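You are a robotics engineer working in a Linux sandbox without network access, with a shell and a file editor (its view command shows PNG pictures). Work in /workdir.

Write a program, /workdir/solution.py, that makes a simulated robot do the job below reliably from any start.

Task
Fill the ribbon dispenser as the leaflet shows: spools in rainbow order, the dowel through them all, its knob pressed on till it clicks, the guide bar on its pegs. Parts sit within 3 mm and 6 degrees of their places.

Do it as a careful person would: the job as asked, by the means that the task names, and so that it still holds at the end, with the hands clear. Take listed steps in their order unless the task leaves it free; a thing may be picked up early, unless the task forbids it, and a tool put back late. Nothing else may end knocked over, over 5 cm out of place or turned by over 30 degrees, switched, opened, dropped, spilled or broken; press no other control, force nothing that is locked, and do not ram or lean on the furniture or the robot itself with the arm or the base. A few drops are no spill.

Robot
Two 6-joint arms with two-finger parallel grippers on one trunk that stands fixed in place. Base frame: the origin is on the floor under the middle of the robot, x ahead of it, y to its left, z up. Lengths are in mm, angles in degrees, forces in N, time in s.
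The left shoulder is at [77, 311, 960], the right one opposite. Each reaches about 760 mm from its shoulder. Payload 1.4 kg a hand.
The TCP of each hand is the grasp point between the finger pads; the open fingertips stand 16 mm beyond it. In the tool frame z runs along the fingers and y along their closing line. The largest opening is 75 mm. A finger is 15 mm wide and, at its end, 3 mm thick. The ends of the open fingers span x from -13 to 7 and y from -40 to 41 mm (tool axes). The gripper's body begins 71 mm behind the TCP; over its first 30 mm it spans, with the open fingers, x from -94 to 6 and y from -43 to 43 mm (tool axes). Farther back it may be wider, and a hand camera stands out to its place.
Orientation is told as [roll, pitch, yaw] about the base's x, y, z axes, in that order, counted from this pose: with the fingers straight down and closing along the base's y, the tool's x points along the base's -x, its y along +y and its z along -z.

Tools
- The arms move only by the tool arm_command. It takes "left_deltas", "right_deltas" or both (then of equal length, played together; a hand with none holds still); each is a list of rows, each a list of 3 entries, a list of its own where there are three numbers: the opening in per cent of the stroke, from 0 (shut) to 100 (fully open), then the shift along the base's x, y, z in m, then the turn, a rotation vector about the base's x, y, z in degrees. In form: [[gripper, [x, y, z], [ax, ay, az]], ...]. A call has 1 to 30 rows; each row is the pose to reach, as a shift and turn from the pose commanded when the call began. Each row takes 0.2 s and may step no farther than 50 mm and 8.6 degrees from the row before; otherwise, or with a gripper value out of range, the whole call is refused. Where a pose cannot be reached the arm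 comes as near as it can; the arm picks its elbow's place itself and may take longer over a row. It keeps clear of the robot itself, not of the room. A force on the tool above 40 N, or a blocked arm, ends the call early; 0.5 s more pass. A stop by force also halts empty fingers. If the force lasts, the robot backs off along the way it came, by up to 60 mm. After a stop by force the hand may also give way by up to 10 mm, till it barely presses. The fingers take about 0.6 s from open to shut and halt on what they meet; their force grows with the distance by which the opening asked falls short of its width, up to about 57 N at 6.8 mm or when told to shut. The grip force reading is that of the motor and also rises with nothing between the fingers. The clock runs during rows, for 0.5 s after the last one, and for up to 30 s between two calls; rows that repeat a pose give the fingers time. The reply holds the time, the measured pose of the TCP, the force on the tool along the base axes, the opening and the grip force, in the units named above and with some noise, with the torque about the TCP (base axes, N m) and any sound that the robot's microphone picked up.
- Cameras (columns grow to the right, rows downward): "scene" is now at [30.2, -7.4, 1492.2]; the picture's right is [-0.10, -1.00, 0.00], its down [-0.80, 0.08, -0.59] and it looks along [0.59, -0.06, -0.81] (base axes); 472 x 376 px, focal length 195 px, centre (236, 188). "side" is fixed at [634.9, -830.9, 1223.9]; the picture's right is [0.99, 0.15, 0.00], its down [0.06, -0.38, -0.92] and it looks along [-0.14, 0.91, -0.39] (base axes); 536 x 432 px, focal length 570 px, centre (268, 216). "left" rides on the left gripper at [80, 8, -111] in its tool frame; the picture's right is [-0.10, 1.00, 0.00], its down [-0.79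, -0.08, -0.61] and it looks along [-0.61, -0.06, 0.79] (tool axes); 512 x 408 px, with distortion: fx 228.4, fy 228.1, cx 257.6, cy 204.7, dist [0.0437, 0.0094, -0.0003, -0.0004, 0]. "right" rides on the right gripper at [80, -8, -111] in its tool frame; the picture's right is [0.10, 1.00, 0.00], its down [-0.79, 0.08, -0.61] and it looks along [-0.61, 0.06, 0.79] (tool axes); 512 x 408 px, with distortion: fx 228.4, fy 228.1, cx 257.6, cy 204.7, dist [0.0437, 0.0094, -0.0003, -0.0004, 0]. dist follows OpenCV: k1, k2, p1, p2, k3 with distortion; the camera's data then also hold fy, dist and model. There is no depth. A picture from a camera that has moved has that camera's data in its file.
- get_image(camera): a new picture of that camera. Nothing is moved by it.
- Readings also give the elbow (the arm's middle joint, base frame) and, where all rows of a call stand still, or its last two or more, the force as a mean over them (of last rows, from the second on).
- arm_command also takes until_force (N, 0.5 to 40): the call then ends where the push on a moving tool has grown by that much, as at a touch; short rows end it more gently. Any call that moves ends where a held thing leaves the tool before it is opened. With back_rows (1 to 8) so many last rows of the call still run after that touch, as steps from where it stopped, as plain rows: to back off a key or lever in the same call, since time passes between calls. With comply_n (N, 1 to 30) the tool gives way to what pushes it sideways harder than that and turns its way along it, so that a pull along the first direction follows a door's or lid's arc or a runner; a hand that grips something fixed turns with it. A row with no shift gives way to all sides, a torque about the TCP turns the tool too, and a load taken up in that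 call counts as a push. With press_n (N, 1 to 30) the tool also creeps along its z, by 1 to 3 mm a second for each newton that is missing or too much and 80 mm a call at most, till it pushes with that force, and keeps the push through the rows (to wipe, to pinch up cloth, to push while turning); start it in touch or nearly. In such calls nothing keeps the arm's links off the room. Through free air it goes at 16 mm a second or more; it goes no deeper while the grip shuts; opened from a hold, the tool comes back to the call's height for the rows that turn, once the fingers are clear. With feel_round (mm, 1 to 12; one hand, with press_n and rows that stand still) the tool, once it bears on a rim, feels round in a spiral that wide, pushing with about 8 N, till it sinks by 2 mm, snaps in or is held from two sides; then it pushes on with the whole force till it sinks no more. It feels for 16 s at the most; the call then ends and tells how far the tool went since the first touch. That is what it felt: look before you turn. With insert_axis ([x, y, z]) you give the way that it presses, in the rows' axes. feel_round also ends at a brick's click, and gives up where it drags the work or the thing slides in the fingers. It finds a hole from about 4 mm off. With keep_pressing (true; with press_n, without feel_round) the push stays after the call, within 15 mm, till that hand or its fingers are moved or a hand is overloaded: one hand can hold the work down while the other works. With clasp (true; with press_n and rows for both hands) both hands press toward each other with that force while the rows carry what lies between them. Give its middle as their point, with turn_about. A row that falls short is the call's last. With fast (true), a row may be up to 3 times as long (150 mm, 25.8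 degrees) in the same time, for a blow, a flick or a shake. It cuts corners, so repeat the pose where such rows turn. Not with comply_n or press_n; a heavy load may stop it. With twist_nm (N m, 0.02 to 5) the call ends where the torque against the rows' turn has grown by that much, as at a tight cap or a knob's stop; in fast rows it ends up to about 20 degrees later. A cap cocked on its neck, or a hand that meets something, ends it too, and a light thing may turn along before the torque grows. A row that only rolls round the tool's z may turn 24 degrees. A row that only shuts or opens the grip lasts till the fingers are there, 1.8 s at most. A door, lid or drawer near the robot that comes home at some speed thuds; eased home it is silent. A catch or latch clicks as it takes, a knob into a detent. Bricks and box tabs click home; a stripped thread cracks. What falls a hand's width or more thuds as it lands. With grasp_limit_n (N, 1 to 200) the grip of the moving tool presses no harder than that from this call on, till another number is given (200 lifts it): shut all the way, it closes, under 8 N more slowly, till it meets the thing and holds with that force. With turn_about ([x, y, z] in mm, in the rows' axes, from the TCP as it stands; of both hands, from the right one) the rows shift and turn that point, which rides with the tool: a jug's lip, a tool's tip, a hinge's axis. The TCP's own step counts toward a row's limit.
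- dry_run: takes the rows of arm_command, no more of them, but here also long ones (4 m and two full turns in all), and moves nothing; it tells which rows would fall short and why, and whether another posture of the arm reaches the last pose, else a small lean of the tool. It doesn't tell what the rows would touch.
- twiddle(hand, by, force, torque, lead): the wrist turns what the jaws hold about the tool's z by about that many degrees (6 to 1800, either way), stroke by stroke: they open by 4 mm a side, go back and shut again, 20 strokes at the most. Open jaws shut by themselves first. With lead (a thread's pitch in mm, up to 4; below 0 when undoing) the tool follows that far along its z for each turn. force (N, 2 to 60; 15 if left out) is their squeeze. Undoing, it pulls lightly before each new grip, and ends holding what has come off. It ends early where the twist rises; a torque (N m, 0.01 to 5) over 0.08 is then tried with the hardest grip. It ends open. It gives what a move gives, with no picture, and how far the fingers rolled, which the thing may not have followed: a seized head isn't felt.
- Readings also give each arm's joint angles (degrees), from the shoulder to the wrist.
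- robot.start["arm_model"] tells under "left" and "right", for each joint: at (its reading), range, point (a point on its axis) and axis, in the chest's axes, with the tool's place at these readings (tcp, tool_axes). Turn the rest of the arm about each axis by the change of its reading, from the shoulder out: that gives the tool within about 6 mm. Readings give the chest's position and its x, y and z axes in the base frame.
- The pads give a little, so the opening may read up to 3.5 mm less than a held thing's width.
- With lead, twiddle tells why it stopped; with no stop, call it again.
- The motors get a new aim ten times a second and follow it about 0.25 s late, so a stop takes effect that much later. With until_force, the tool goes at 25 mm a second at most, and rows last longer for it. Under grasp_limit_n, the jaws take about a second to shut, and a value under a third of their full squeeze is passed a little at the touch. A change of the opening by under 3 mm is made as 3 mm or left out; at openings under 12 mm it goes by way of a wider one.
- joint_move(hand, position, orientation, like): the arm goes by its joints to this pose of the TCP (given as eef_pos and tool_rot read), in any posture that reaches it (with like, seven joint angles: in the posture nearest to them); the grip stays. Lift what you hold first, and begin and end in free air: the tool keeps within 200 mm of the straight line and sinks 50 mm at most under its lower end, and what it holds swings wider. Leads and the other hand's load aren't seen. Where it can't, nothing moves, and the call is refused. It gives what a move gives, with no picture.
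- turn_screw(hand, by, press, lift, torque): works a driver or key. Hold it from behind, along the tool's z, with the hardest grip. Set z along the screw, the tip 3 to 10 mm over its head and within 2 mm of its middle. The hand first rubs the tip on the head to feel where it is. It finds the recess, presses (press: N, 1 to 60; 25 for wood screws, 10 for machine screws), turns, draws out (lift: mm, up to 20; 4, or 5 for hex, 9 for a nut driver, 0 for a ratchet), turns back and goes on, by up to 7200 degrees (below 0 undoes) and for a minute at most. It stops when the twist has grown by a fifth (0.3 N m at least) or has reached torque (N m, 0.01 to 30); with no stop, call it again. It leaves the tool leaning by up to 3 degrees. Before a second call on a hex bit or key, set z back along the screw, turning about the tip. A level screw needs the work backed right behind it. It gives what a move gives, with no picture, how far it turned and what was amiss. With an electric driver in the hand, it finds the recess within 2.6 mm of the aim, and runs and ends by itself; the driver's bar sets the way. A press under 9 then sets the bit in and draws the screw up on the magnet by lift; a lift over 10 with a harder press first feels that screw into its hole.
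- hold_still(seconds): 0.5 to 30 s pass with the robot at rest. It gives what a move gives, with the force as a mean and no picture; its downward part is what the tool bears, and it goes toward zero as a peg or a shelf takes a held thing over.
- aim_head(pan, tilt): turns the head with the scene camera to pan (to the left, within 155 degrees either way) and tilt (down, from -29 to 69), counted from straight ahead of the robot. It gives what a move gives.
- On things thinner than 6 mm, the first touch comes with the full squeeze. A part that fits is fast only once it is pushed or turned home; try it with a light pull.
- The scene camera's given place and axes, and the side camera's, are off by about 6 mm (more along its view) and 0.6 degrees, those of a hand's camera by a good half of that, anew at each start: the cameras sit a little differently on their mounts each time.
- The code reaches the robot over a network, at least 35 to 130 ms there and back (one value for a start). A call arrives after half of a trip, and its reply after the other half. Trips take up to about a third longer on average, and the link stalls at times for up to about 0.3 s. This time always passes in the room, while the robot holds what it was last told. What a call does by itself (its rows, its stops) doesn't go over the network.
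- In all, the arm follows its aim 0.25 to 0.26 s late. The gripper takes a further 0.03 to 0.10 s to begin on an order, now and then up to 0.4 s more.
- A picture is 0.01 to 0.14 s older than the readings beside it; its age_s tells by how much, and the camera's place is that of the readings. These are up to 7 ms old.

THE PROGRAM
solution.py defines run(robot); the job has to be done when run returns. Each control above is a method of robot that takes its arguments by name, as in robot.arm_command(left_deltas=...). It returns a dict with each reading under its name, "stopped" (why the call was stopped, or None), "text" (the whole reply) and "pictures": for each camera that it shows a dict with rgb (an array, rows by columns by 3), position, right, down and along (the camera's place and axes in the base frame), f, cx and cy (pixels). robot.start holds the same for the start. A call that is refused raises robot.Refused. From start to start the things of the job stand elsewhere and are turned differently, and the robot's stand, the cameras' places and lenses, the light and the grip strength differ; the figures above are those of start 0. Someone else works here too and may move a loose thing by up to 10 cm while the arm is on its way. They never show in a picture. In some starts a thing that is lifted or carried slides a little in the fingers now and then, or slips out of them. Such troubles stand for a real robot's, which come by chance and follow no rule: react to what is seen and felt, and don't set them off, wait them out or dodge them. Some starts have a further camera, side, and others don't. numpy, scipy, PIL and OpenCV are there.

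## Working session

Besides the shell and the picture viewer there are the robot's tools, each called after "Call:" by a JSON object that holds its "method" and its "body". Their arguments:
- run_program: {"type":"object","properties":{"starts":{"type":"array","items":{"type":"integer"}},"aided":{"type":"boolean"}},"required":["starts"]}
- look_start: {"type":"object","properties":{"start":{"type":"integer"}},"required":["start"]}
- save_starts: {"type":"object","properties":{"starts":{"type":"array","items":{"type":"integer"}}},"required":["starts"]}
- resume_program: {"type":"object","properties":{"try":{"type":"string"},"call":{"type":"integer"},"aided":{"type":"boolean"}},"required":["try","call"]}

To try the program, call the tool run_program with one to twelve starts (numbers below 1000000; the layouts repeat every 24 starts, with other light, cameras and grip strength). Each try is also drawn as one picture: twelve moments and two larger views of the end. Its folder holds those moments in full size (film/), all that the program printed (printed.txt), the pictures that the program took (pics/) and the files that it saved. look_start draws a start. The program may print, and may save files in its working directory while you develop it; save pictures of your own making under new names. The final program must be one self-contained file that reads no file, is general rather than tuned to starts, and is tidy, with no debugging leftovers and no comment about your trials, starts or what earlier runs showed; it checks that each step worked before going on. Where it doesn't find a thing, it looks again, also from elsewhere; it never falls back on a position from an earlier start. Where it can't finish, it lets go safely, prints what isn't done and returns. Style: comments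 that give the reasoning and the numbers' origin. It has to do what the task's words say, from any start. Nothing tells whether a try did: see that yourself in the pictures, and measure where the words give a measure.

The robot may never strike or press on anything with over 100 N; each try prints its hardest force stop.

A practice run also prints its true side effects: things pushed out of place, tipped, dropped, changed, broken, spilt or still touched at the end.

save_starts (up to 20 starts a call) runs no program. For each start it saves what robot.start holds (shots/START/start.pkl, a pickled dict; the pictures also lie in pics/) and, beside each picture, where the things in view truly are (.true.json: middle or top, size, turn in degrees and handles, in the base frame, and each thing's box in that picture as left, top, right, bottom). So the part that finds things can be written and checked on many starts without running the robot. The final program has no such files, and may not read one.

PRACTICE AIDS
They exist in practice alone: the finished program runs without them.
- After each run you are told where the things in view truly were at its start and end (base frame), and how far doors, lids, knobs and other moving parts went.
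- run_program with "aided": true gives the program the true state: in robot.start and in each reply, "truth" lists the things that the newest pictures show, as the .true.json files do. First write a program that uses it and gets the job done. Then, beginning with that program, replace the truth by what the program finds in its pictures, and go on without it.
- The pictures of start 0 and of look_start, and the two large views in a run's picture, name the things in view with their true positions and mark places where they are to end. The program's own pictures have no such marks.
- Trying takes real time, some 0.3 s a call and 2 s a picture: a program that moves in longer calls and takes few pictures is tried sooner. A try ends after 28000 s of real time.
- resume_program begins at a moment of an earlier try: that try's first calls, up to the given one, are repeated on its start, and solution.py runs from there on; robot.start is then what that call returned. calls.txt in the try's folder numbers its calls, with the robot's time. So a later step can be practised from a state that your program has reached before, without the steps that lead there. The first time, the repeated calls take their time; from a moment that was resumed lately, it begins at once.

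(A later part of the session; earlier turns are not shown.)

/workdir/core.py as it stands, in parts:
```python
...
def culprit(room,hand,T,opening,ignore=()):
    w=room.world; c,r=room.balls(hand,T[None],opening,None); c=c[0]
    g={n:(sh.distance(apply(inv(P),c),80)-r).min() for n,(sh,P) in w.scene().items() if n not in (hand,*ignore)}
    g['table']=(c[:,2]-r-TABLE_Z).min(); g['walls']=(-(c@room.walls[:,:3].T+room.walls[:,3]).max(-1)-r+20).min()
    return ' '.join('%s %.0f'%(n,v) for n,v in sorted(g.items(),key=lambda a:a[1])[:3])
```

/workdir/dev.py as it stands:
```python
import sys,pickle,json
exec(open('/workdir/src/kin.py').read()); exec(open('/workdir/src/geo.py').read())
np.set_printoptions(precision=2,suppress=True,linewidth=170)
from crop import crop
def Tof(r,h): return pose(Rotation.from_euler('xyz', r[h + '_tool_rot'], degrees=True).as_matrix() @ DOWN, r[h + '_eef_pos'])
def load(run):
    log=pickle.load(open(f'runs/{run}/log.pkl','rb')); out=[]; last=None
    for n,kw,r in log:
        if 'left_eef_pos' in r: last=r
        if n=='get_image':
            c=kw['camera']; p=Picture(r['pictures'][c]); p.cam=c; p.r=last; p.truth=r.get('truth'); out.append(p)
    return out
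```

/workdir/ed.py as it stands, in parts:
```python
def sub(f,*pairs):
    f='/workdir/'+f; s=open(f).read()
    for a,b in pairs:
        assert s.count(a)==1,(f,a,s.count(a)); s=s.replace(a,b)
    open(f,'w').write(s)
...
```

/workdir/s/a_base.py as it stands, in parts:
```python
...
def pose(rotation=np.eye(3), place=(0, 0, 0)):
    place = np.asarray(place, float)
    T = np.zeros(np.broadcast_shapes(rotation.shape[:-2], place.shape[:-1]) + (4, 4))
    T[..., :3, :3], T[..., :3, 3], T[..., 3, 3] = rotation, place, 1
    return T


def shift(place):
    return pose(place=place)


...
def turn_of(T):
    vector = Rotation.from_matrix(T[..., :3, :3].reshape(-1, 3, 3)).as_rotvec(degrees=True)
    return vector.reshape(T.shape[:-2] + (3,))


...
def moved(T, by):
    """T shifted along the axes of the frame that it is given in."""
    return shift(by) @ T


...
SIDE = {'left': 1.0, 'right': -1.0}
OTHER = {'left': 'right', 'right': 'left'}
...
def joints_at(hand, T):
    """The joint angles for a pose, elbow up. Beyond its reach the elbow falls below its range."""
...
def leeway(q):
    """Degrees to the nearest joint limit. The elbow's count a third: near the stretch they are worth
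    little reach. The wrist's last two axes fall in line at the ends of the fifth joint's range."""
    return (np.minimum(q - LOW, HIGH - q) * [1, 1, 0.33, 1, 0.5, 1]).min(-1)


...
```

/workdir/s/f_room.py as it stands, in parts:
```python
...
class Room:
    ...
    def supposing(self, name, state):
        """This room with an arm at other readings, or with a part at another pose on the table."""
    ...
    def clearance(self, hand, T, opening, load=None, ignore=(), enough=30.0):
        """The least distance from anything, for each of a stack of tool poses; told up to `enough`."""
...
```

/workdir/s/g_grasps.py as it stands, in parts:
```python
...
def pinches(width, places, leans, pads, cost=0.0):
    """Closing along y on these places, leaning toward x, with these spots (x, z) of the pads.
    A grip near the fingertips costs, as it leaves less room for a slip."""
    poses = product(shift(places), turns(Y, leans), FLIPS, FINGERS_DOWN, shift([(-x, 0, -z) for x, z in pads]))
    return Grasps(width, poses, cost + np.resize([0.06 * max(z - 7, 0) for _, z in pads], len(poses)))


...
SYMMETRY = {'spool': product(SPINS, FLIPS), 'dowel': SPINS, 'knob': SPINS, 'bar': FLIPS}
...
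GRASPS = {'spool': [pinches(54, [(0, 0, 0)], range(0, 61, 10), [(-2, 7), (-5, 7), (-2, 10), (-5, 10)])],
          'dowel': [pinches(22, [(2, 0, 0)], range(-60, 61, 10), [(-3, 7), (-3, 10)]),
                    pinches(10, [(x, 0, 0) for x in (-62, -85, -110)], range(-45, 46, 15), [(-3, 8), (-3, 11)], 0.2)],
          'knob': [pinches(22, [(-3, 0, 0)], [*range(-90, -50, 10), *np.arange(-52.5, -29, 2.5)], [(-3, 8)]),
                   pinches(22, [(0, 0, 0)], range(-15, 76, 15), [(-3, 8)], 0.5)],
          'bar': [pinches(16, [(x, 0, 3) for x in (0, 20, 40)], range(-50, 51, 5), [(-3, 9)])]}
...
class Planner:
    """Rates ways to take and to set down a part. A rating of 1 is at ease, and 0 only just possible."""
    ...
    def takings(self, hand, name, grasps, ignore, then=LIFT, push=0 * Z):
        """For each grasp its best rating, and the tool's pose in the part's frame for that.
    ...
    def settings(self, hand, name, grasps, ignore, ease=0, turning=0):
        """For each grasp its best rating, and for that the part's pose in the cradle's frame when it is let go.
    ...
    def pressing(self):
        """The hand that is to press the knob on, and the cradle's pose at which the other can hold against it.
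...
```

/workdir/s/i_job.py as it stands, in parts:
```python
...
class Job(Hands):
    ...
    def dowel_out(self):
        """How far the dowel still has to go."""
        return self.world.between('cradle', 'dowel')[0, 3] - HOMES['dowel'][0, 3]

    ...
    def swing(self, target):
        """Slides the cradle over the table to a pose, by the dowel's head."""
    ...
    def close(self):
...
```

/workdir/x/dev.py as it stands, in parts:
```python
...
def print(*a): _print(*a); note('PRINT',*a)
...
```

```bash
cd /workdir; cat s/a_base.py; sed -n 1,120p s/b_shapes.py; cat x/dev.py x/all3.py
```

```text
"""Fill the ribbon dispenser: six spools, the dowel, its knob and the guide bar.

The arms' readings are off by millimetres and degrees, while the fits are about a millimetre wide.
So the program matches solid models of the parts to the hand cameras' pictures, and one Kalman
filter holds the places of the parts together with the errors of both arms. Every move is planned
in that filter's frame, and every step is looked at before the next begins.

Lengths are in mm and angles in degrees; a pose is a 4 x 4 matrix, and most functions take stacks.
"""
import contextlib
import copy
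import functools
import itertools

import cv2
import numpy as np
from scipy.linalg import expm, logm
from scipy.spatial import ConvexHull
from scipy.spatial.transform import Rotation

X, Y, Z = np.eye(3)
TABLE_Z = 740.0


class Failed(Exception):
    """A step did not work; the message says what was seen or felt."""


# ---------------------------------------------------------------------------------------- poses

def norm(v):
    return np.linalg.norm(v, axis=-1)


def unit(v):
    return np.asarray(v, float) / (norm(v)[..., None] + 1e-12)


def pose(rotation=np.eye(3), place=(0, 0, 0)):
    place = np.asarray(place, float)
    T = np.zeros(np.broadcast_shapes(rotation.shape[:-2], place.shape[:-1]) + (4, 4))
    T[..., :3, :3], T[..., :3, 3], T[..., 3, 3] = rotation, place, 1
    return T


def shift(place):
    return pose(place=place)


def turn(vector, place=(0, 0, 0)):
    """The pose of a rotation vector."""
    vector = np.asarray(vector, float)
    matrix = Rotation.from_rotvec(vector.reshape(-1, 3), degrees=True).as_matrix()
    return pose(matrix.reshape(vector.shape + (3,)), place)


def turns(axis, angles):
    return turn(np.multiply.outer(np.asarray(angles, float), axis))


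def turn_of(T):
    vector = Rotation.from_matrix(T[..., :3, :3].reshape(-1, 3, 3)).as_rotvec(degrees=True)
    return vector.reshape(T.shape[:-2] + (3,))


def twist(six):
    """The pose of six numbers: a shift and a rotation vector."""
    return turn(six[..., 3:], six[..., :3])


def twist_of(T):
    return np.concatenate([T[..., :3, 3], turn_of(T)], -1)


def inv(T):
    back = np.swapaxes(T[..., :3, :3], -1, -2)
    return pose(back, -(back @ T[..., :3, 3:])[..., 0])


def apply(T, points):
    points = np.asarray(points, float)
    if points.ndim == 1:
        return T[..., :3, :3] @ points + T[..., :3, 3]
    return points @ np.swapaxes(T[..., :3, :3], -1, -2) + T[..., None, :3, 3]


def moved(T, by):
    """T shifted along the axes of the frame that it is given in."""
    return shift(by) @ T


def line(start, end, count):
    """Poses on the straight way from one pose to another."""
    return start @ twist(np.linspace(0, 1, count)[:, None] * twist_of(inv(start) @ end))


def arc(start, end, count):
    """Poses on the way from one pose to another about a fixed pivot."""
    motion = logm(inv(start) @ end).real
    return start @ np.array([expm(share * motion) for share in np.linspace(0, 1, count)])


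def angle(a, b):
    return np.degrees(np.arccos(np.clip((unit(a) * unit(b)).sum(-1), -1, 1)))


# ----------------------------------------------------------------------------------------- arms
# The chain of robot.start["arm_model"] with all joints at zero, without its idle third joint.

SIDE = {'left': 1.0, 'right': -1.0}
OTHER = {'left': 'right', 'right': 'left'}
FOOT = {hand: np.array([60, 300 * side, 960]) for hand, side in SIDE.items()}
JOINT_POINTS = np.array([[0, 0, 0], [20, 0, 0], [20, 0, 264], [-40, 0, 509], [-40, 0, 583], [-40, 0, 583.0]])
WRIST = np.array([-44, 0, -166.3])  # where the last two axes meet, in the tool frame
LOW = np.array([-148, -88, 16, -88, 2, -118.0])  # below 16 degrees the elbow is stretched straight
HIGH = np.array([173, 118, 175, 88, 178, 118.0])
FINGERS_DOWN = pose(np.diag([-1.0, 1.0, -1.0]))
# The hand cameras' given places and axes (right, down, along), in the tool frame.
LENS = {hand: turn(5.6 * side * Z, [80.3, 8 * side, -111.1]) @ turn(-37.75 * Y) @ turn(90 * Z) for hand, side in SIDE.items()}
# Friction holds each joint so many degrees behind its command (measured by moving to and fro).
LAG = np.array([0.17, 0.38, 0.24, 0.2, 0.25, 0.19])
# A joint's torque for each degree that it is held off its command (N m), from the readings under a push.
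STIFFNESS = np.radians([80, 80, 80, 10, 10, 10])


def joint_axes(hand):
    return np.array([-SIDE[hand] * Z, Y, Y, Y, -SIDE[hand] * X, Y])


def links(hand, q):
    """How far each of the six links has moved from its place at zero."""
    steps = turn(q[..., None] * joint_axes(hand))
    points = FOOT[hand] + JOINT_POINTS
    steps[..., :3, 3] = points - (steps[..., :3, :3] @ points[..., None])[..., 0]
    return np.stack(list(itertools.accumulate(np.moveaxis(steps, -3, 0), np.matmul)), -3)


def tool_at(hand, q):
    at_zero = turn(SIDE[hand] * 90 * X, FOOT[hand] + JOINT_POINTS[5]) @ shift(-WRIST)
    return links(hand, q)[..., 5, :, :] @ at_zero


def joint_places(hand, moves):
    return (moves[..., :3, :3] @ (FOOT[hand] + JOINT_POINTS)[..., None])[..., 0] + moves[..., :3, 3]


def joints_at(hand, T):
    """The joint angles for a pose, elbow up. Beyond its reach the elbow falls below its range."""
    side, x, z = SIDE[hand], T[..., :3, 0], T[..., :3, 2]
    wrist = apply(T, WRIST) - FOOT[hand]
    out = unit(wrist * [1, 1, 0])
    pitch = np.arctan2((z * out).sum(-1), z[..., 2]) % (2 * np.pi)
    far, high = (wrist * out).sum(-1) - 20 - 74 * np.sin(pitch), wrist[..., 2] - 74 * np.cos(pitch)
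    upper, fore, crook, span = 264.0, np.hypot(245, 60), np.arctan2(60, 245), np.hypot(far, high)
    elbow = np.arccos(np.clip((span ** 2 - upper ** 2 - fore ** 2) / (2 * upper * fore), -1, 1))
    shoulder = np.arctan2(far, high) - np.arctan2(fore * np.sin(elbow), upper + fore * np.cos(elbow))
    unrolled = out * np.cos(pitch)[..., None] - Z * np.sin(pitch)[..., None]
    q = np.degrees(np.stack([
        -side * np.arctan2(out[..., 1], out[..., 0]), shoulder, elbow + crook, pitch - shoulder - elbow - crook,
        np.arccos(np.clip(-side * (z * np.cross(Z, out)).sum(-1), -1, 1)),
        -side * np.arctan2((np.cross(unrolled, x) * z).sum(-1), (unrolled * x).sum(-1))], -1))
    q[..., 2] -= np.maximum(span - upper - fore, 0)
    return q


def leeway(q):
    """Degrees to the nearest joint limit. The elbow's count a third: near the stretch they are worth
    little reach. The wrist's last two axes fall in line at the ends of the fifth joint's range."""
    return (np.minimum(q - LOW, HIGH - q) * [1, 1, 0.33, 1, 0.5, 1]).min(-1)


def torques(hand, moves, point, force):
    """The torque on each joint (N m) of a force at a point."""
    axes = (moves[..., :3, :3] @ joint_axes(hand)[..., None])[..., 0]
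    return (np.cross(point[..., None, :] - joint_places(hand, moves), force / 1000) * axes).sum(-1)


def joint_loads(hand, q):
    """Gravity's torque on each joint, from rough masses at the elbow, the wrist and the gripper."""
    moves = links(hand, q)
    places = joint_places(hand, moves)
    gripper = apply(moves[..., 5, :, :], FOOT[hand] + JOINT_POINTS[5] + [9, -66 * SIDE[hand], 0])
    return sum(torques(hand, moves, place, -9.81 * kg * Z) * (np.arange(6) < joints)
               for place, kg, joints in ((places[..., 2, :], 1.3, 2), (places[..., 3, :], 1.15, 3), (gripper, 0.9, 6)))


# --------------------------------------------------------------------------------------- shapes
# A paint is known by its chroma (see chroma()), which shade and highlights change little.

RAINBOW = ['red', 'orange', 'yellow', 'green', 'blue', 'purple']
PAINTS = {'table': (0.1, 0.03), 'white': (0.035, 0), 'hole': (0.04, 0), 'black': (0.04, 0), 'wood': (0.2, 0.025),
          'teak': (0.26, -0.03), 'beech': (0.185, 0.035), 'teal': (-0.23, 0.245), 'pink': (0.19, -0.275),
          'red': (0.38, -0.32), 'orange': (0.41, -0.1), 'yellow': (0.37, 0.175), 'green': (0.07, 0.38),
          'blue': (-0.28, -0.1), 'purple': (-0.08, -0.245)}
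PAINT = {name: i for i, name in enumerate(PAINTS)}
CHROMA = np.array(list(PAINTS.values()))


class Solid:
    """A convex body: what lies behind some planes and, if it has a round, within a cylinder."""

    def __init__(self, paint, planes, corners, round_=None):
        self.paint, self.planes, self.round = PAINT[paint], planes, round_
        self.middle = corners.mean(0)
        self.size = norm(corners - self.middle).max()

    def depth(self, eye, rays):
        """How far each ray goes before it enters; infinite where it misses."""
        slope = rays @ self.planes[:, :3].T
        at = -(self.planes[:, :3] @ eye + self.planes[:, 3]) / np.where(slope == 0, 1e-12, slope)
        enter, leave = np.where(slope < 0, at, -np.inf).max(1), np.where(slope >= 0, at, np.inf).min(1)
        if self.round:
            across, centre, radius = self.round
            start, way = (eye - centre) * across, rays * across
            square = (way ** 2).sum(1) + 1e-12
            nearest = -(way @ start) / square
            half = np.sqrt(np.maximum(nearest ** 2 - (start @ start - radius ** 2) / square, 0))
            enter, leave = np.maximum(enter, nearest - half), np.minimum(leave, nearest + half)
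        return np.where((enter < leave) & (enter > 0), enter, np.inf)

    def distance(self, points):
        """Negative inside; beyond a corner it tells less than the true distance, which is the safe side."""
        distance = (points @ self.planes[:, :3].T + self.planes[:, 3]).max(-1)
        if self.round:
            across, centre, radius = self.round
            distance = np.maximum(distance, norm((points - centre) * across) - radius)
        return distance


class Shape:
    """Solids, and points every 3 mm on the edges that a picture may show."""

    def __init__(self):
        self.solids = []
        self.edges = np.zeros((0, 4, 3))  # point, direction, the normals of the two faces
        self.spines = np.zeros((0, 7))  # point on a cylinder's axis, the axis, the radius
        self.corners = np.zeros((0, 3))

    def skin(self):
        """Points on the surface, one in each cube of 7 mm."""
        sides = [self.spines[:, :3] + self.spines[:, 6:] * np.cross(self.spines[:, 3:6], way) for way in (Y, -Y, Z, -Z)]
        points = np.vstack([self.edges[:, 0], *sides])
        points = points[self.distance(points) > -0.1]
        return points[np.unique(points // 7, axis=0, return_index=True)[1]]

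    def hull(self, paint, corners):
        corners = np.array(corners, float)
        hull = ConvexHull(corners)
        self.solids.append(Solid(paint, np.unique(hull.equations.round(6), axis=0), corners))
        self.corners = np.vstack([self.corners, corners])
        for i, k in np.ndindex(hull.neighbors.shape):
            j = hull.neighbors[i, k]
            one, two = hull.equations[[i, j], :3]
            if i < j and one @ two < 0.99:
                a, b = corners[np.delete(hull.simplices[i], k)]
                self.add_edges([(a + (b - a) * t, unit(b - a), one, two) for t in self.spaced(norm(b - a))])
        return self

    def box(self, paint, x, y, z):
        return self.hull(paint, list(itertools.product(x, y, z)))

    def cylinder(self, paint, radius, ends, centre=(0, 0, 0), axis=X):
        centre, across = np.array(centre, float), np.roll(axis, 1)
        outward = turns(axis, 360 * self.spaced(max(2 * np.pi * radius, 36)))[:, :3, :3] @ across
        low, high = sorted(ends)
        rims = np.vstack([centre + radius * outward + end * axis for end in (low, high)])
        planes = np.array([[*axis, -high - centre @ axis], [*-axis, low + centre @ axis]])
        self.solids.append(Solid(paint, planes, rims, (1 - axis, centre, radius)))
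        self.corners = np.vstack([self.corners, rims[::2]])
        for end, face in ((low, -axis), (high, axis)):
            self.add_edges([(centre + radius * out + end * axis, np.cross(axis, out), out, face) for out in outward])
        if high - low > 3:
            spine = [[*centre + (low + (high - low) * t) * axis, *axis, radius] for t in self.spaced(high - low)]
            self.spines = np.vstack([self.spines, spine])
        return self

    def trough(self, paint, half_length, inner, outer, middle, floor):
        """Two rails along x whose slopes run from the inner (y, z) up to the outer one."""
        for side in (-1, 1):
            profile = [inner, outer, (inner[0], floor), (outer[0], floor)]
            self.hull(paint, [(x, middle + side * y, z) for x in (-half_length, half_length) for y, z in profile])
        return self

    def add_edges(self, edges):
        self.edges = np.concatenate([self.edges, edges])

    @staticmethod
    def spaced(length):
        count = max(1, round(length / 3))
        return (np.arange(count) + 0.5) / count

    def outline(self, eye):
        """Points and directions on the edges that face an eye, and on the cylinders' silhouettes."""
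        facing = (self.edges[:, 2:] * unit(eye - self.edges[:, :1])).sum(-1).max(1) > 0.03
        centre, axis, radius = np.split(self.spines, [3, 6], axis=1)
        sight = eye - centre
        sight -= axis * (sight * axis).sum(1, keepdims=True)
        cos = np.minimum(radius / (norm(sight)[:, None] + 1e-9), 1)
        near, aside = centre + radius * cos * unit(sight), radius * np.sqrt(1 - cos ** 2) * np.cross(axis, unit(sight))
        return (np.vstack([self.edges[facing, 0], near + aside, near - aside]),
                np.vstack([self.edges[facing, 1], axis, axis]))

    def distance(self, points, within=40.0):
        """Each point's distance from the shape, or `within` where it is more than that."""
        result = np.zeros(points.shape[:-1]) + within
import pickle,time,traceback,os,zlib,base64
np.set_printoptions(precision=2,suppress=True,linewidth=190)
NAMES={'dispenser cradle':'cradle','guide bar':'bar','end knob':'knob','spool dowel':'dowel',**{c+' satin spool':c for c in RAINBOW}}
class Logged:
    def __init__(s,robot):
        s.r=robot; s.start=robot.start; s.Refused=robot.Refused; s.log=[]; s.n=0; s.clock=0; s.truth={}
    def __getattr__(s,n):
        def f(**kw):
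            r=getattr(s.r,n)(**kw); s.n+=1; s.clock=r.get('clock',s.clock)
            s.truth.update({NAMES[t['name']]:t for t in r.get('truth',[]) if t['name'] in NAMES})
            s.log.append((s.n,n,kw,{k:v for k,v in r.items() if k!='pictures'})); 
            odd=[l for l in r['text'].split('\n') if l.strip() and not l.startswith(('clock','left','right','chest','head pan'))]
            odd=[l for l in odd if not l.startswith('stops so far')]+[l for l in r['text'].split('\n') if 'out of reach' in l]
            if n=='arm_command' and odd: note('  REPLY',odd)
            return r
        return f
LOG=[]; LOOKS=[]; STATE={}; T0=time.time()
def note(*a):
    R=STATE['robot']; LOG.append('%3d %5.0fs '%(R.n,R.clock)+' '.join(str(x) for x in a))
def world_state(w): return copy.deepcopy({k:v for k,v in vars(w).items()})
def job_state():
    job=STATE.get('job')
    return copy.deepcopy({'rig':{k:getattr(job.rig,k) for k in('aim','adrift','grip')},'job':{k:v for k,v in vars(job).items() if k not in('world','rig','room','planner')}}) if job else {}
def checkpoint(job,tag):
    st={'world':world_state(job.world),'room':{k:v for k,v in vars(job.room).items() if k!='world'},'rig':{k:v for k,v in vars(job.rig).items() if k not in('world','robot','pictures','reply')},
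        'job':{k:v for k,v in vars(job).items() if k not in('world','rig','room','planner')},'n':STATE['robot'].n}
    pickle.dump(st,open(f'cp_{tag}.pkl','wb')); note('CHECKPOINT',tag)
def restore(robot,st):
    job=Job.__new__(Job); w=World.__new__(World); vars(w).update(st['world'])
    job.world=w; job.rig=Rig.__new__(Rig); vars(job.rig).update(st['rig'],world=w,robot=robot,pictures={},reply=robot.start)
    job.room=Room.__new__(Room); vars(job.room).update(st['room'],world=w); job.planner=Planner(job.room); vars(job).update(st['job']); robot.n=st['n']
    return job
_study=World.study; _accept=World.accept; ACC=[]
def accept(w,hand,name,s):
    ACC.append('%s %.2f/%d%s'%(name[:3],s.share,s.count,'' if (k:=w.learn(hand,name,s)[2])<15 else ' !%.0f'%k)); _accept(w,hand,name,s)
def study(w,p,wanted=()):
    ACC.clear(); raw=p.rgb.astype(np.uint8); t=time.time(); before=world_state(w); seen=_study(w,p,wanted)
    note('look#%d'%len(LOOKS),p.hand[0],wanted or '',', '.join(ACC),*['MISS '+n for n in wanted if n not in seen],*['m:%s%d'%(n,k) for n,k in w.misses.items() if k],'(%.1fs)'%(time.time()-t))
    LOOKS.append(dict(hand=p.hand,png=cv2.imencode('.png',raw)[1],matrix=p.matrix,dist=p.dist,before=before,after=world_state(w),wanted=wanted,truth=dict(STATE['robot'].truth),n=STATE['robot'].n,**job_state())); return seen
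World.study=study; World.accept=accept
def traced(cls,name,after=None):
    f=getattr(cls,name)
    def g(s,*a,**k):
        if not after: note(name,*[x for x in a if isinstance(x,(str,int,float,list))])
        r=f(s,*a,**k)
        if after: note(name,*after(s,r,*a,**k))
        return r
    setattr(cls,name,g)
def terr(w,hand,T):
    e=twist_of(inv(T)@w.tool(hand)); return [hand[0],'err',(T[:3,:3]@e[:3]).round(1),'%.1f°'%norm(e[3:])]
for n in 'search inspect approach close_on let_go fetch park set_down swing take_head squeeze'.split(): traced(Job,n)
traced(Job,'slide',lambda s,r,hand,T,*a,**k: terr(s.world,hand,T)+['F',s.rig.force(hand)])
traced(Rig,'shake',lambda s,r,hand,q,*a,**k: [hand[0],'dq',(s.world.q[hand]-q).round(2),(tool_at(hand,s.world.q[hand])-tool_at(hand,q))[:3,3].round(1)])
traced(Rig,'set_grip',lambda s,r,hand,o,**k: [hand[0],o,'->',r])
traced(Job,'seat_for',lambda s,r,hand,*a: [name:=s.world.load(hand),'held',twist_of(s.world.between(hand,name))[:3].round(1),'axis',s.world.between(hand,name)[:3,0].round(2),'seat',r[:3,3].round(0)])
_print=print
def print(*a): _print(*a); note('PRINT',*a)
def run(robot):
    robot=Logged(robot); STATE['robot']=robot; job=None
    try:
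        job=restore(robot,pickle.loads(zlib.decompress(base64.b85decode(RESUME)))) if RESUME else Job(robot)
        STATE['job']=job; experiment(job,robot)
    except Exception: print(traceback.format_exc())
    finally:
        if job: checkpoint(job,'end')
        open('log.txt','w').write('\n'.join(LOG)+'\n'); pickle.dump(LOOKS,open('looks.pkl','wb')); pickle.dump(robot.log,open('log.pkl','wb')); pickle.dump(MOVES,open('moves.pkl','wb'))
        _print('real %.0fs, %d looks, %d calls'%(time.time()-T0,len(LOOKS),robot.n))
MOVES=[]; _command=Rig.command
def command(s,aims,ways,**k):
    r=_command(s,aims,ways,**k); w=s.world
    for h in ways:
        MOVES.append(dict(n=STATE['robot'].n,hand=h,cmd=joints_at(h,aims[h][-1]),rows=len(aims[h]),way=ways[h],q=w.q[h].copy(),load=w.load(h),held=w.between(h,w.load(h)) if w.load(h) else None,path=joints_at(h,aims[h])))
    return r
Rig.command=command
def loadstate(s,hand):
    w=s.world; n=w.load(hand); D=w.between('cradle',n); t=STATE['robot'].truth; out=[n,'at',(apply(D,DOWEL_TIP*X*(n=='dowel'))-HOMES[n][:3,3]+206*X*(n=='dowel')).round(1)]
    if n in t and 'cradle' in t:
        C=turn(t['cradle']['yaw']*Z,[*t['cradle']['centre'][:2],740]); out+=['TRUE',(apply(inv(C),t[n]['centre'])-HOMES[n][:3,3]+(98*X if n=='dowel' else 0)).round(1)]
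    return out
traced(Job,'knob_out',lambda s,r,hand: ['%.1f'%r,*loadstate(s,hand)])
traced(Job,'hook',lambda s,r,hand,*a,**k: [hand[0],*loadstate(s,hand)])
traced(Job,'hang_bar',lambda s,r,hand,*a,**k: [hand[0],*loadstate(s,hand)])
traced(Job,'work_in',lambda s,r,hand,*a,**k: [hand[0],*loadstate(s,hand)])
traced(Job,'rub',lambda s,r,hand,T,p,push,stroke,asides: [hand[0],'stroke',stroke.round(1),asides,*loadstate(s,hand)])
def fitstate(job,r,eye,name,point,*a):
    w=job.world; D=w.between('cradle',name); t=STATE['robot'].truth; out=[name,'out %.1f'%(D[0,3]-HOMES[name][0,3]),'org',(D[:3,3]-HOMES[name][:3,3])[1:].round(1),'tip',(apply(D,point)-HOMES[name][:3,3])[1:].round(1),'sd',np.sqrt(np.diag(job.doubt_in_cradle(name,point))).round(2),'cradle',w.pose('cradle')[:2,3].round(1)]
    if name in t and 'cradle' in t:
        C=turn(t['cradle']['yaw']*Z,[*t['cradle']['centre'][:2],740]); out+=['TRUE',(apply(inv(C),t[name]['centre'])-HOMES[name][:3,3]+(98*X if name=='dowel' else 0)).round(1)]
    return out
traced(Job,'watch',fitstate)
traced(Job,'viewpoint',lambda s,r,hand,pts,*a,**k: [hand[0],'worth %.2f'%r[1],'moves %.0f'%norm(r[0]-s.world.q[hand]),'eye',(apply(s.world.tool(hand,q=r[0]),LENS[hand][:3,3])-np.vstack(pts).mean(0))@s.world.pose('cradle')[:3,:3] if 'cradle' in s.world.parts else ''])
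def experiment(job,robot):
    w=job.world
    try:
        if not RESUME: job.begin()
        if w.carrier('dowel')=='table' and not os.environ.get('DONE'): job.fill(); checkpoint(job,'spools')
        job.close()
    except Failed as why: print(why)
    finally: job.retire()
    job.report()
_fit=Job.fit
def fit(s,n):
    was=s.in_place(n); _fit(s,n)
    if not was and n not in RAINBOW: checkpoint(s,n); print(n,np.round(s.off_home(n),1),'at %.0fs'%STATE['robot'].clock)
Job.fit=fit
```

```bash
cd /workdir; export OMP_NUM_THREADS=1; pkill -f fake.py; cat > /tmp/dbg.py <<'E'
def experiment(job,robot):
    w=job.world
    try:
        job.close()
    except Failed as why: print(why)
    print('dowel out',job.dowel_out(), 'cradle',w.pose('cradle')[:3,3],turn_of(w.pose('cradle')))
    g=GRASPS['dowel'][0]; T=(w.pose('dowel')@SYMMETRY['dowel']@g.poses[:,None]).reshape(-1,4,4)
    for h in SIDE:
        q=joints_at(h,T); ok=(T[:,2,2]<.3)&(leeway(q)>2); 
        T2=moved(T,-job.dowel_out()*w.pose('cradle')[:3,0]); ok2=ok&(leeway(joints_at(h,T2))>2)&(leeway(joints_at(h,T@shift(-50*Z)))>2)
        print(h,ok.sum(),ok2.sum())
        idx=np.flatnonzero(ok2)
        if len(idx):
            c=np.min([job.room.clearance(h,TT[idx],28,None,['dowel',OTHER[h]]) for TT in (T,T2,T@shift(-50*Z))],0)
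            for i in idx[np.argsort(-c)[:8]]:
                print('  ',q[i].round(0),'|',culprit(job.room,h,T[i],28,['dowel',OTHER[h]]),'|',culprit(job.room,h,T2[i],28,['dowel',OTHER[h]]),'|',culprit(job.room,h,T[i]@shift(-50*Z),28,['dowel',OTHER[h]]), job.room.clearance(h,np.array([T[i],T2[i],T[i]@shift(-50*Z)]),28,None,['dowel',OTHER[h]]))
E
DONE=6 T=250 python3 fake.py 6 /tmp/dbg.py 2>&1 | tail -30; grep -v look /tmp/fake6.txt | head -40 | cut -c1-160
```

```text
--- layout 6
dowel: no grasp for the dowel's head
dowel: no grasp for the dowel's head
dowel: no grasp for the dowel's head
dowel: no grasp for the dowel's head
dowel: no grasp for the dowel's head
dowel: no grasp for the dowel's head
dowel: no grasp for the dowel's head
dowel: given up
dowel out 84.2267585317754 cradle [425. 357. 740.] [  0.   0. -24.]
left 254 196
   [ 13.  64.  61.  36. 124. -21.] | green bed 20 red bed 20 table 22 | cradle -1 purple 8 green bed 20 | red bed 28 green bed 28 cradle 40 [21.58 -0.83 30.  ]
   [ 19.  69.  72.   6. 153. -33.] | green bed 1 red bed 6 purple bed 12 | cradle -1 green bed 5 purple 8 | green bed 7 red bed 7 purple bed 33 [ 0.95 -0.83 12.47]
   [ 18.  66.  69.  16. 146. -27.] | green bed 5 red bed 11 table 19 | cradle -1 green bed 8 purple 8 | red bed 17 green bed 17 purple bed 33 [ 4.82 -0.83 30.  ]
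   [ 16.  65.  67.  24. 139. -24.] | green bed 12 red bed 15 table 20 | cradle -1 purple 8 green bed 14 | red bed 22 green bed 22 purple bed 31 [11.7  -0.83 30.  ]
   [ 15.  64.  64.  30. 131. -22.] | green bed 17 red bed 17 table 21 | cradle -1 purple 8 green bed 20 | red bed 25 green bed 25 cradle 40 [20.59 -0.83 30.  ]
   [  6.  69.  43.  54. 101. -21.] | table 26 dowel bed 27 red bed 33 | cradle -1 purple 8 table 26 | cradle 40 red 40 orange 40 [26.01 -0.83 30.  ]
   [  4.  74.  30.  64.  93. -21.] | dowel bed 26 table 28 green bed 33 | cradle -1 purple 8 table 28 | cradle 40 red 40 orange 40 [25.99 -0.83 30.  ]
   [  8.  66.  51.  47. 108. -20.] | table 24 dowel bed 27 green bed 28 | cradle -1 purple 8 table 24 | green bed 39 red bed 39 cradle 40 [24.32 -0.83 30.  ]
right 0 0
sim 78s real 8s calls 34 wall 288
  0     0s search ['cradle']
  0     0s search ['dowel']
  0     0s fetch dowel
  0     0s search ['dowel']
  0     0s park right
  1     2s close_on left dowel 10
  1     2s approach left dowel
  1     2s inspect dowel left
  1     2s viewpoint l worth 1.67 moves 118 eye [-155.15  -10.28  161.93]
  6    13s slide l err [-0.  0.  0.] 0.0° F [0. 0. 0.]
  8    17s slide l err [-0.  0. -0.] 0.0° F [0. 0. 0.]
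  9    18s set_grip l 0 -> 7.8
 10    21s seat_for dowel held [-56.7   0.   39. ] axis [-0.87  0.    0.5 ] seat [102.  11.  37.]
 13    26s viewpoint r worth 0.69 moves 155 eye [ -52.63 -235.14  212.3 ]
 15    32s watch dowel out 230.0 org [-0. 30.] tip [-0. 30.] sd [0.03 0.04 0.06] cradle [425. 357.]
 16    35s slide l err [-0.  0. -0.] 0.0° F [0. 0. 0.]
 17    37s viewpoint r worth 0.83 moves 74 eye [ -87.57 -234.11  173.99]
 19    41s watch dowel out 206.0 org [-0. -0.] tip [-0.  0.] sd [0.03 0.03 0.03] cradle [425. 357.]
 20    43s slide l err [-0.  0.  0.] 0.0° F [0. 0. 0.]
 21    45s slide l err [-0.  0. -0.] 0.0° F [0. 0. 0.]
 21    45s viewpoint r worth 0.11 moves 27 eye [-134.21 -246.84  224.45]
 23    49s watch dowel out 189.0 org [-0. -0.] tip [-0. -0.] sd [0.68 1.74 0.16] cradle [425. 357.]
 25    61s viewpoint r worth 0.44 moves 0 eye [-132.61 -246.84  224.45]
 26    62s watch dowel out 177.0 org [ 0. -0.] tip [ 0. -0.] sd [0.96 1.71 0.18] cradle [425. 357.]
 27    65s slide l err [ 0. -0.  0.] 0.0° F [0. 0. 0.]
 27    65s viewpoint r worth 0.62 moves 40 eye [ -42.84 -272.03  189.8 ]
 29    69s watch dowel out 125.0 org [-0.  0.] tip [-0.  0.] sd [2.79 1.4  0.2 ] cradle [425. 357.]
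 30    72s slide l err [ 0. -0.  0.] 0.0° F [0. 0. 0.]
 30    72s viewpoint r worth 0.30 moves 0 eye [ -37.41 -272.03  189.8 ]
 31    73s watch dowel out 84.2 org [-0.  0.] tip [-0.  0.] sd [2.36 1.16 0.16] cradle [425. 357.]
 31    73s let_go left 17.8
 32    74s set_grip l 17.8 -> 17.8
 34    78s search ['cradle']
 34    78s search ['dowel']
 34    78s search ['dowel']
 34    78s take_head [(array([[  1.  ,   0.  ,   0.  , -76.94],
       [  0.  ,   1.  ,   0.  ,  34.26],
       [  0.  ,   0.  ,   1.  ,   0.  ],
       [  0.  ,   0.  ,   0.  ,   1.  ]]), [])]
 34    78s search ['cradle']
```

```bash
cd /workdir; sed -n 120,243p s/b_shapes.py; diff old/s_016/b_shapes.py s/b_shapes.py; diff old/s_016/g_grasps.py s/g_grasps.py
```

```text
        result = np.zeros(points.shape[:-1]) + within
        low, high = self.corners.min(0), self.corners.max(0)
        near = (np.abs(points - (low + high) / 2) - (high - low) / 2).max(-1) < within
        if near.any():
            points = points[near]
            result[near] = np.min([result[near]] + [solid.distance(points) for solid in self.solids], 0)
        return result


def cast(eye, rays, scene):
    """The depth, paint and owner's name of what each ray meets; scene maps names to (shape, pose)."""
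    depth = (TABLE_Z - eye[2]) / np.minimum(rays[:, 2], -1e-3)
    paint, owner = np.zeros(len(rays), int), np.full(len(rays), 'table', object)
    mean = unit(rays.mean(0))
    spread = angle(rays, mean).max()
    for name, (shape, T) in scene.items():
        start, ways = apply(inv(T), eye), rays @ T[:3, :3]
        for solid in shape.solids:
            sight = solid.middle - start
            far = norm(sight)
            if far > solid.size and angle(sight, mean @ T[:3, :3]) > spread + np.degrees(np.arcsin(solid.size / far)):
                continue
            near = np.flatnonzero(far ** 2 - (ways @ sight) ** 2 < solid.size ** 2)
            reached = solid.depth(start, ways[near])
            first = reached < depth[near]
            depth[near[first]], paint[near[first]], owner[near[first]] = reached[first], solid.paint, name
    return depth, paint, owner


# The kit's sizes were measured in close pictures from many sides. The cradle's frame lies on the
# table under its middle; x runs along the dowel to the viewer's right, y away from the pegs.
# Spools, dowel and knob have their axes along x; the dowel's origin is the middle of its head.
BORE = np.array([0, 11, 37.2])  # the line through the holes of the cradle's two end plates
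PLATE = (82, 92)  # inner and outer face of an end plate
DOWEL_TIP = -206.0


def cradle_shape():
    shape = Shape().box('white', (-92, 92), (-45, 45), (0, 8)).trough('wood', 82, (9.9, 9.8), (22.8, 20), 11, 8)
    for side in (-1, 1):
        faces = side * np.array(PLATE)
        shape.box('white', faces, (-19, 41), (8, BORE[2])).cylinder('white', 30, faces, BORE)
        shape.cylinder('hole', 5.5, faces + side * np.array([-0.05, 0.05]), BORE)
        shape.cylinder('wood', 3, (8, 17.7), (70 * side, -35, 0), Z)
    for x in range(-56, 57, 28):
        ridge = [(-2, 8), (2, 8), (2, 26.2), (0, 28.6), (-2, 26.2)]
        shape.hull('wood', [(x + dx, y, z) for y in (-9, 31) for dx, z in ridge])
    return shape


def spool_shape(colour):
    shape = Shape().cylinder(colour, 26, (-9.55, 9.55))
    for side in (-1, 1):
        shape.cylinder('white', 27, (side * 9.55, side * 11.1))
        for layer, (paint, radius) in enumerate([(colour, 20.65), ('white', 12.1), (colour, 7.1)], 1):
            shape.cylinder(paint, radius, (side * 11.1, side * (11.1 + 0.02 * layer)))
    return shape


def head_shape():
    """The knob and the dowel's head: 22 across, 20 long, with broken edges."""
    return Shape().cylinder('teal', 11, (-9, 9)).cylinder('teal', 10, (-9.9, 9.9))


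def bar_shape():
    shape = Shape().box('pink', (-92, 92), (-8, 8), (-10, 10))
    for x in range(-70, 71, 28):
        shape.box('white', (x - 9.1, x + 9.1), (-5.1, 5.1), (9.98, 10.05))
    return shape


def rest_shape():
    """The dowel's rest, in the frame of the dowel that lies on it."""
    shape = Shape().box('teak', (-166, -36), (-16, 16), (-19, -14))
    for x, side in itertools.product((-161, -41), (-1, 1)):
        profile = [(0, -14), (16, -14), (16, 2.6), (8, 2.6), (0, -5.4)]
        shape.hull('teak', [(x + dx, side * y, z) for dx in (-5, 5) for y, z in profile])
    return shape


SHAPES = {'cradle': cradle_shape(), **{colour: spool_shape(colour) for colour in RAINBOW}, 'bar': bar_shape(),
          'dowel': head_shape().cylinder('beech', 5, (-194, -9.9)).cylinder('beech', 4, (DOWEL_TIP, -194)),
          'knob': head_shape().cylinder('hole', 4, (9.9, 9.95))}
# What a part first lies in, in that part's frame: a spool's share of its holder, the dowel's rest.
HOLDER = Shape().box('wood', (-26, 26), (-26, 26), (-34, -31)).trough('wood', 26, (6.8, -31), (22.4, -16), 0, -32)
BEDS = {**{colour: HOLDER for colour in RAINBOW}, 'dowel': rest_shape()}
PLATFORM = Shape().box('black', (-90, 162), (-440, 440), (797, 860))  # the slab that carries the arms

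# Where the leaflet puts each part, in the cradle's frame. A spool lies 0.8 mm below the plates' holes.
HOMES = {**{colour: shift(BORE + [28 * i - 70, 0, -0.8]) for i, colour in enumerate(RAINBOW)},
         'dowel': shift(BORE + 102 * X), 'knob': shift(BORE - 102 * X), 'bar': shift([0, -35, 18])}

# A finger is a wedge. At each z of the tool: its back edge, its front edge (x) and its thickness.
FINGER = np.array([[16, -7, 2, 2.0], [9, -13, 6.5, 3], [0, -19.5, 6.5, 4.5], [-20, -32, 6.5, 9], [-46, -52, 6.5, 21],
                   [-68, -92, 6.5, 21]])
# Its outline as the hand's own camera sees it: x, y beyond the inner face, z.
FINGER_OUTLINE = np.array([[-44.2, 0, -40], [-31.6, 0, -20], [-19.3, 0, 0], [-10.3, 0, 10], [-7, 0.3, 15.6], [2, 1.2, 18.3],
                           [6.5, 1.7, 10], [6.5, 3.2, 0], [6.5, 7.7, -20], [6.5, 19.7, -46]])
STROKE = 75.0


@functools.lru_cache(maxsize=100)
def gripper_shape(opening):
    shape = Shape().box('black', (-94, 8), (-45, 45), (-101, -68)).cylinder('black', 32, (-200, -101), (-44, 0, 0), Z)
    for side, levels in itertools.product((-1, 1), zip(FINGER, FINGER[1:])):
        shape.hull('black', [(x, side * (opening / 2 + y), z) for z, back, front, thick in levels
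                             for x in (back, front) for y in (0, thick)])
    return shape.box('black', (-20, 98), (-22, 22), (-150, -112))


@functools.lru_cache(maxsize=100)
def gripper_balls(opening):
    """Points with radii (the fourth column) that cover the gripper, closest at the fingertips."""
    balls = []
    for z in (16, 12, 8, 3, -3, -10, -20, -32, -46, -66):
        back, front, thick = (np.interp(-z, -FINGER[:, 0], FINGER[:, i]) for i in (1, 2, 3))
        for x in np.linspace(back, front, 3 if z > 5 else 4):
            balls += [(x, side * (opening / 2 + y), z, 0) for side in (-1, 1) for y in (0, thick)]
    balls += [(x, y, -80, 16) for x in (-80, -56, -32, -8) for y in (-30, 0, 30)]
    balls += itertools.product((-93, 5), (-42, 42), (-72, -100), [5])  # the body's corners, with room for a degree or two
    balls += [(-44, 0, z, 40) for z in (-115, -166)] + [(x, 0, -135, 10) for x in (10, 35, 60)]
    return np.array(balls + [(86, 0, -122, 28)])


85,86c85,87
<     def settings(self, hand, name, grasps, ignore, ease=0):
<         """For each grasp its best rating, and for that the part's pose in the cradle's frame when it is let go."""
---
>     def settings(self, hand, name, grasps, ignore, ease=0, turning=0):
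>         """For each grasp its best rating, and for that the part's pose in the cradle's frame when it is let go.
>         `turning` is the cost of each degree by which the hand would have to turn."""
97a99,100
>         if turning:
>             ratings -= turning * norm(turn_of(inv(self.world.tool(hand)) @ T))
128,129c131,133
<         places = [T[None] for bed, T in self.world.beds.items() if kind(bed) == kind(name)]
<         costs = [np.zeros(len(places))]
---
>         beds = np.reshape([T for bed, T in self.world.beds.items() if kind(bed) == kind(name)], (-1, 4, 4))
>         places = [beds[room.spacing(name, beds, [bed + ' bed' for bed in BEDS]) > 8]]
>         costs = [np.zeros(len(places[0]))]
132,140c136,142
<             where = np.c_[random.uniform(room.ground.min(0), room.ground.max(0), (1500, 2)), np.zeros(1500)]
<             T = turn(random.uniform(0, 360, (1500, 1)) * Z, where) @ rest
<             T = T[room.inland(apply(T, corners)).min(1) > 0][:300]
<             gaps = [BERTH.distance(apply(inv(berth) @ T, SHAPES[name].skin[::2])).min(1) for berth in berths]
<             places.append(T)
<             costs.append(0.1 + 0.2 * lie + np.maximum(30 - np.min([room.spacing(name, T), *gaps], 0), 0) ** 2 / 900)
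<         places, costs = np.vstack(places), np.concatenate(costs)
<         usable = (costs < 1.2) & (self.room.spacing(name, places, [bed + ' bed' for bed in BEDS]) > 8)
<         return places[usable], costs[usable]
---
>             where = np.c_[random.uniform(room.ground.min(0), room.ground.max(0), (4000, 2)), np.zeros(4000)]
>             T = turn(random.uniform(0, 360, (4000, 1)) * Z, where) @ rest
>             T = T[room.inland(apply(T, corners)).min(1) > -15][:900 if name in ('bar', 'dowel') else 300]
>             gap = np.min([room.spacing(name, T), *(8 + BERTH.distance(apply(inv(berth) @ T, SHAPES[name].skin[::4])).min(1) for berth in berths)], 0)
>             places.append(T[gap > 8])
>             costs.append(0.1 + 0.2 * lie + np.maximum(30 - gap[gap > 8], 0) ** 2 / 900)
>         return np.vstack(places), np.concatenate(costs)
169c171
<                 swings.append((0.06 + 0.0006 * (norm((T - cradle)[:3, 3]) + abs(degrees)) + 0.04 * self.bar_in_way(way), T))
---
>                 swings.append((0.06 + 0.0006 * (norm((T - cradle)[:3, 3]) + abs(degrees)) + 0.08 * self.bar_in_way(way), T))
```

```bash
cd /workdir; export OMP_NUM_THREADS=1; grep -v "look\|slide" /tmp/fake18.txt | awk '$2+0>355' | head -70 | cut -c1-160; cat ed.py
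```

```text
166   356s CHECKPOINT dowel
166   356s PRINT dowel [1.1 0. ] at 356s
166   356s search ['cradle']
166   356s search ['knob']
166   356s swing
166   356s fetch bar
166   356s search ['bar']
166   356s park right
168   363s close_on left bar 16
168   363s approach left bar
174   374s set_grip l 0 -> 14.8
175   377s set_down left
176   378s park right
180   389s let_go left 22.8
181   390s set_grip l 22.8 -> 22.799999999999997
183   394s take_head [(array([[   0.97,    0.26,    0.  , -135.22],
183   394s park right
183   394s close_on left dowel 22
183   394s approach left dowel
189   404s set_grip l 0 -> 20.8
193   415s let_go left 30.8
194   416s set_grip l 30.8 -> 30.800000000000004
196   420s inspect cradle
196   420s viewpoint l worth 1.79 moves 18 eye [-20.66  33.07 212.14]
196   420s viewpoint r worth 0.37 moves 171 eye [  41.82 -309.26  220.81]
198   424s fetch knob ['left']
198   424s search ['knob']
198   424s park right
198   424s close_on left knob 22
198   424s approach left knob
205   437s set_grip l 0 -> 20.8
206   440s set_down left ['left']
207   441s park right
212   454s let_go left 28.8
213   455s set_grip l 28.8 -> 28.799999999999997
215   459s fetch knob ['left']
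215   459s search ['knob']
215   459s park right
215   459s close_on left knob 22
215   459s approach left knob
222   474s set_grip l 0 -> 20.8
223   476s set_down left ['left']
224   478s park right
229   490s let_go left 28.8
230   491s set_grip l 28.8 -> 28.799999999999997
232   495s fetch knob ['left']
232   495s search ['knob']
232   495s park right
232   495s close_on left knob 22
232   495s approach left knob
238   506s set_grip l 0 -> 20.8
239   509s set_down left ['left']
240   510s park right
244   519s let_go left 28.8
245   520s set_grip l 28.8 -> 28.799999999999997
247   524s search ['cradle']
247   524s search ['knob']
247   524s fetch knob ['left']
247   524s search ['knob']
247   524s park right
247   524s close_on left knob 22
247   524s approach left knob
254   538s set_grip l 0 -> 20.8
255   540s set_down left ['left']
256   542s park right
261   554s let_go left 28.8
262   555s set_grip l 28.8 -> 28.799999999999997
264   559s fetch knob ['left']
264   559s search ['knob']
264   559s park right
def sub(f,*pairs):
    f='/workdir/'+f; s=open(f).read()
    for a,b in pairs:
        assert s.count(a)==1,(f,a,s.count(a)); s=s.replace(a,b)
    open(f,'w').write(s)
def between(f,a,b,new):
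    f='/workdir/'+f; s=open(f).read(); assert s.count(a)==1,(a,s.count(a)); i=s.index(a); j=s.index(b,i+1) if b else len(s)
    open(f,'w').write(s[:i]+new+s[j:])
```

```bash
cd /workdir; export OMP_NUM_THREADS=1; python3 - <<'E'
from ed import *
sub('s/g_grasps.py',("pinches(22, [(2, 0, 0)], range(-60, 61, 10)","pinches(22, [(2, 0, 0), (5, 0, 0)], range(-60, 61, 10)"))
E
cat > /tmp/dbg.py <<'E'
def experiment(job,robot):
    w=job.world; P=job.planner
    hand,place=P.pressing(); print(hand,place[:3,3],turn_of(place), 'from',w.pose('cradle')[:3,3],turn_of(w.pose('cradle')))
    print('supposed',Planner(job.room.supposing('cradle',place)).settings(hand,'knob',GRASPS['knob'][0],[OTHER[hand],'bar'])[0].round(2))
    job.swing(place); print(w.pose('cradle')[:3,3],turn_of(w.pose('cradle')),'bar',w.pose('bar')[:3,3],turn_of(w.pose('bar')),'knob',w.pose('knob')[:3,3])
    for g in GRASPS['knob']:
        print('set',P.settings(hand,'knob',g,[OTHER[hand]])[0].round(2))
        print('set nobar',P.settings(hand,'knob',g,[OTHER[hand],'bar'])[0].round(2))
        print('take',P.takings(hand,'knob',g,[OTHER[hand]])[0].round(2))
E
DONE=7 T=250 python3 fake.py 18 /tmp/dbg.py 2>&1 | tail -30
```

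```text
--- layout 18
left [339.4 375.3 740. ] [  0.   0. -61.] from [427. 458. 740.] [  0.   0. -26.]
supposed [ -inf  -inf  -inf  -inf  -inf  -inf  -inf  -inf  -inf  -inf  -inf  -inf  -inf  -inf  -inf  -inf  -inf  -inf -0.25  0.37 -0.08  0.37  0.04  0.37  0.13  0.37 -0.05  0.36]
[339.4 375.3 740. ] [  0.   0. -61.] bar [444.12 544.41 750.  ] [  0.     0.   -19.37] knob [327. 576. 750.]
set [ -inf  -inf  -inf  -inf  -inf  -inf  -inf  -inf  -inf  -inf  -inf  -inf  -inf  -inf  -inf  -inf  -inf  -inf -0.25  0.37 -0.08  0.37  0.04  0.37  0.13  0.37 -0.05  0.36]
set nobar [ -inf  -inf  -inf  -inf  -inf  -inf  -inf  -inf  -inf  -inf  -inf  -inf  -inf  -inf  -inf  -inf  -inf  -inf -0.25  0.37 -0.08  0.37  0.04  0.37  0.13  0.37 -0.05  0.36]
take [0.66 0.66 0.66 0.66 0.65 0.65 0.62 0.62 0.33 0.6  0.35 0.59 -inf 0.59 -inf 0.58 -inf 0.57 -inf -inf -inf -inf -inf -inf -inf -inf -inf -inf]
set [ -inf -0.49  -inf  -inf  -inf  -inf  -inf  -inf  -inf  -inf  -inf  -inf  -inf  -inf]
set nobar [ -inf -0.49  -inf  -inf  -inf  -inf  -inf  -inf  -inf  -inf  -inf  -inf  -inf  -inf]
take [-inf -inf -inf -inf -inf -inf -inf -inf -inf -inf -inf -inf -inf -inf]
sim 70s real 25s calls 34 wall 224
```

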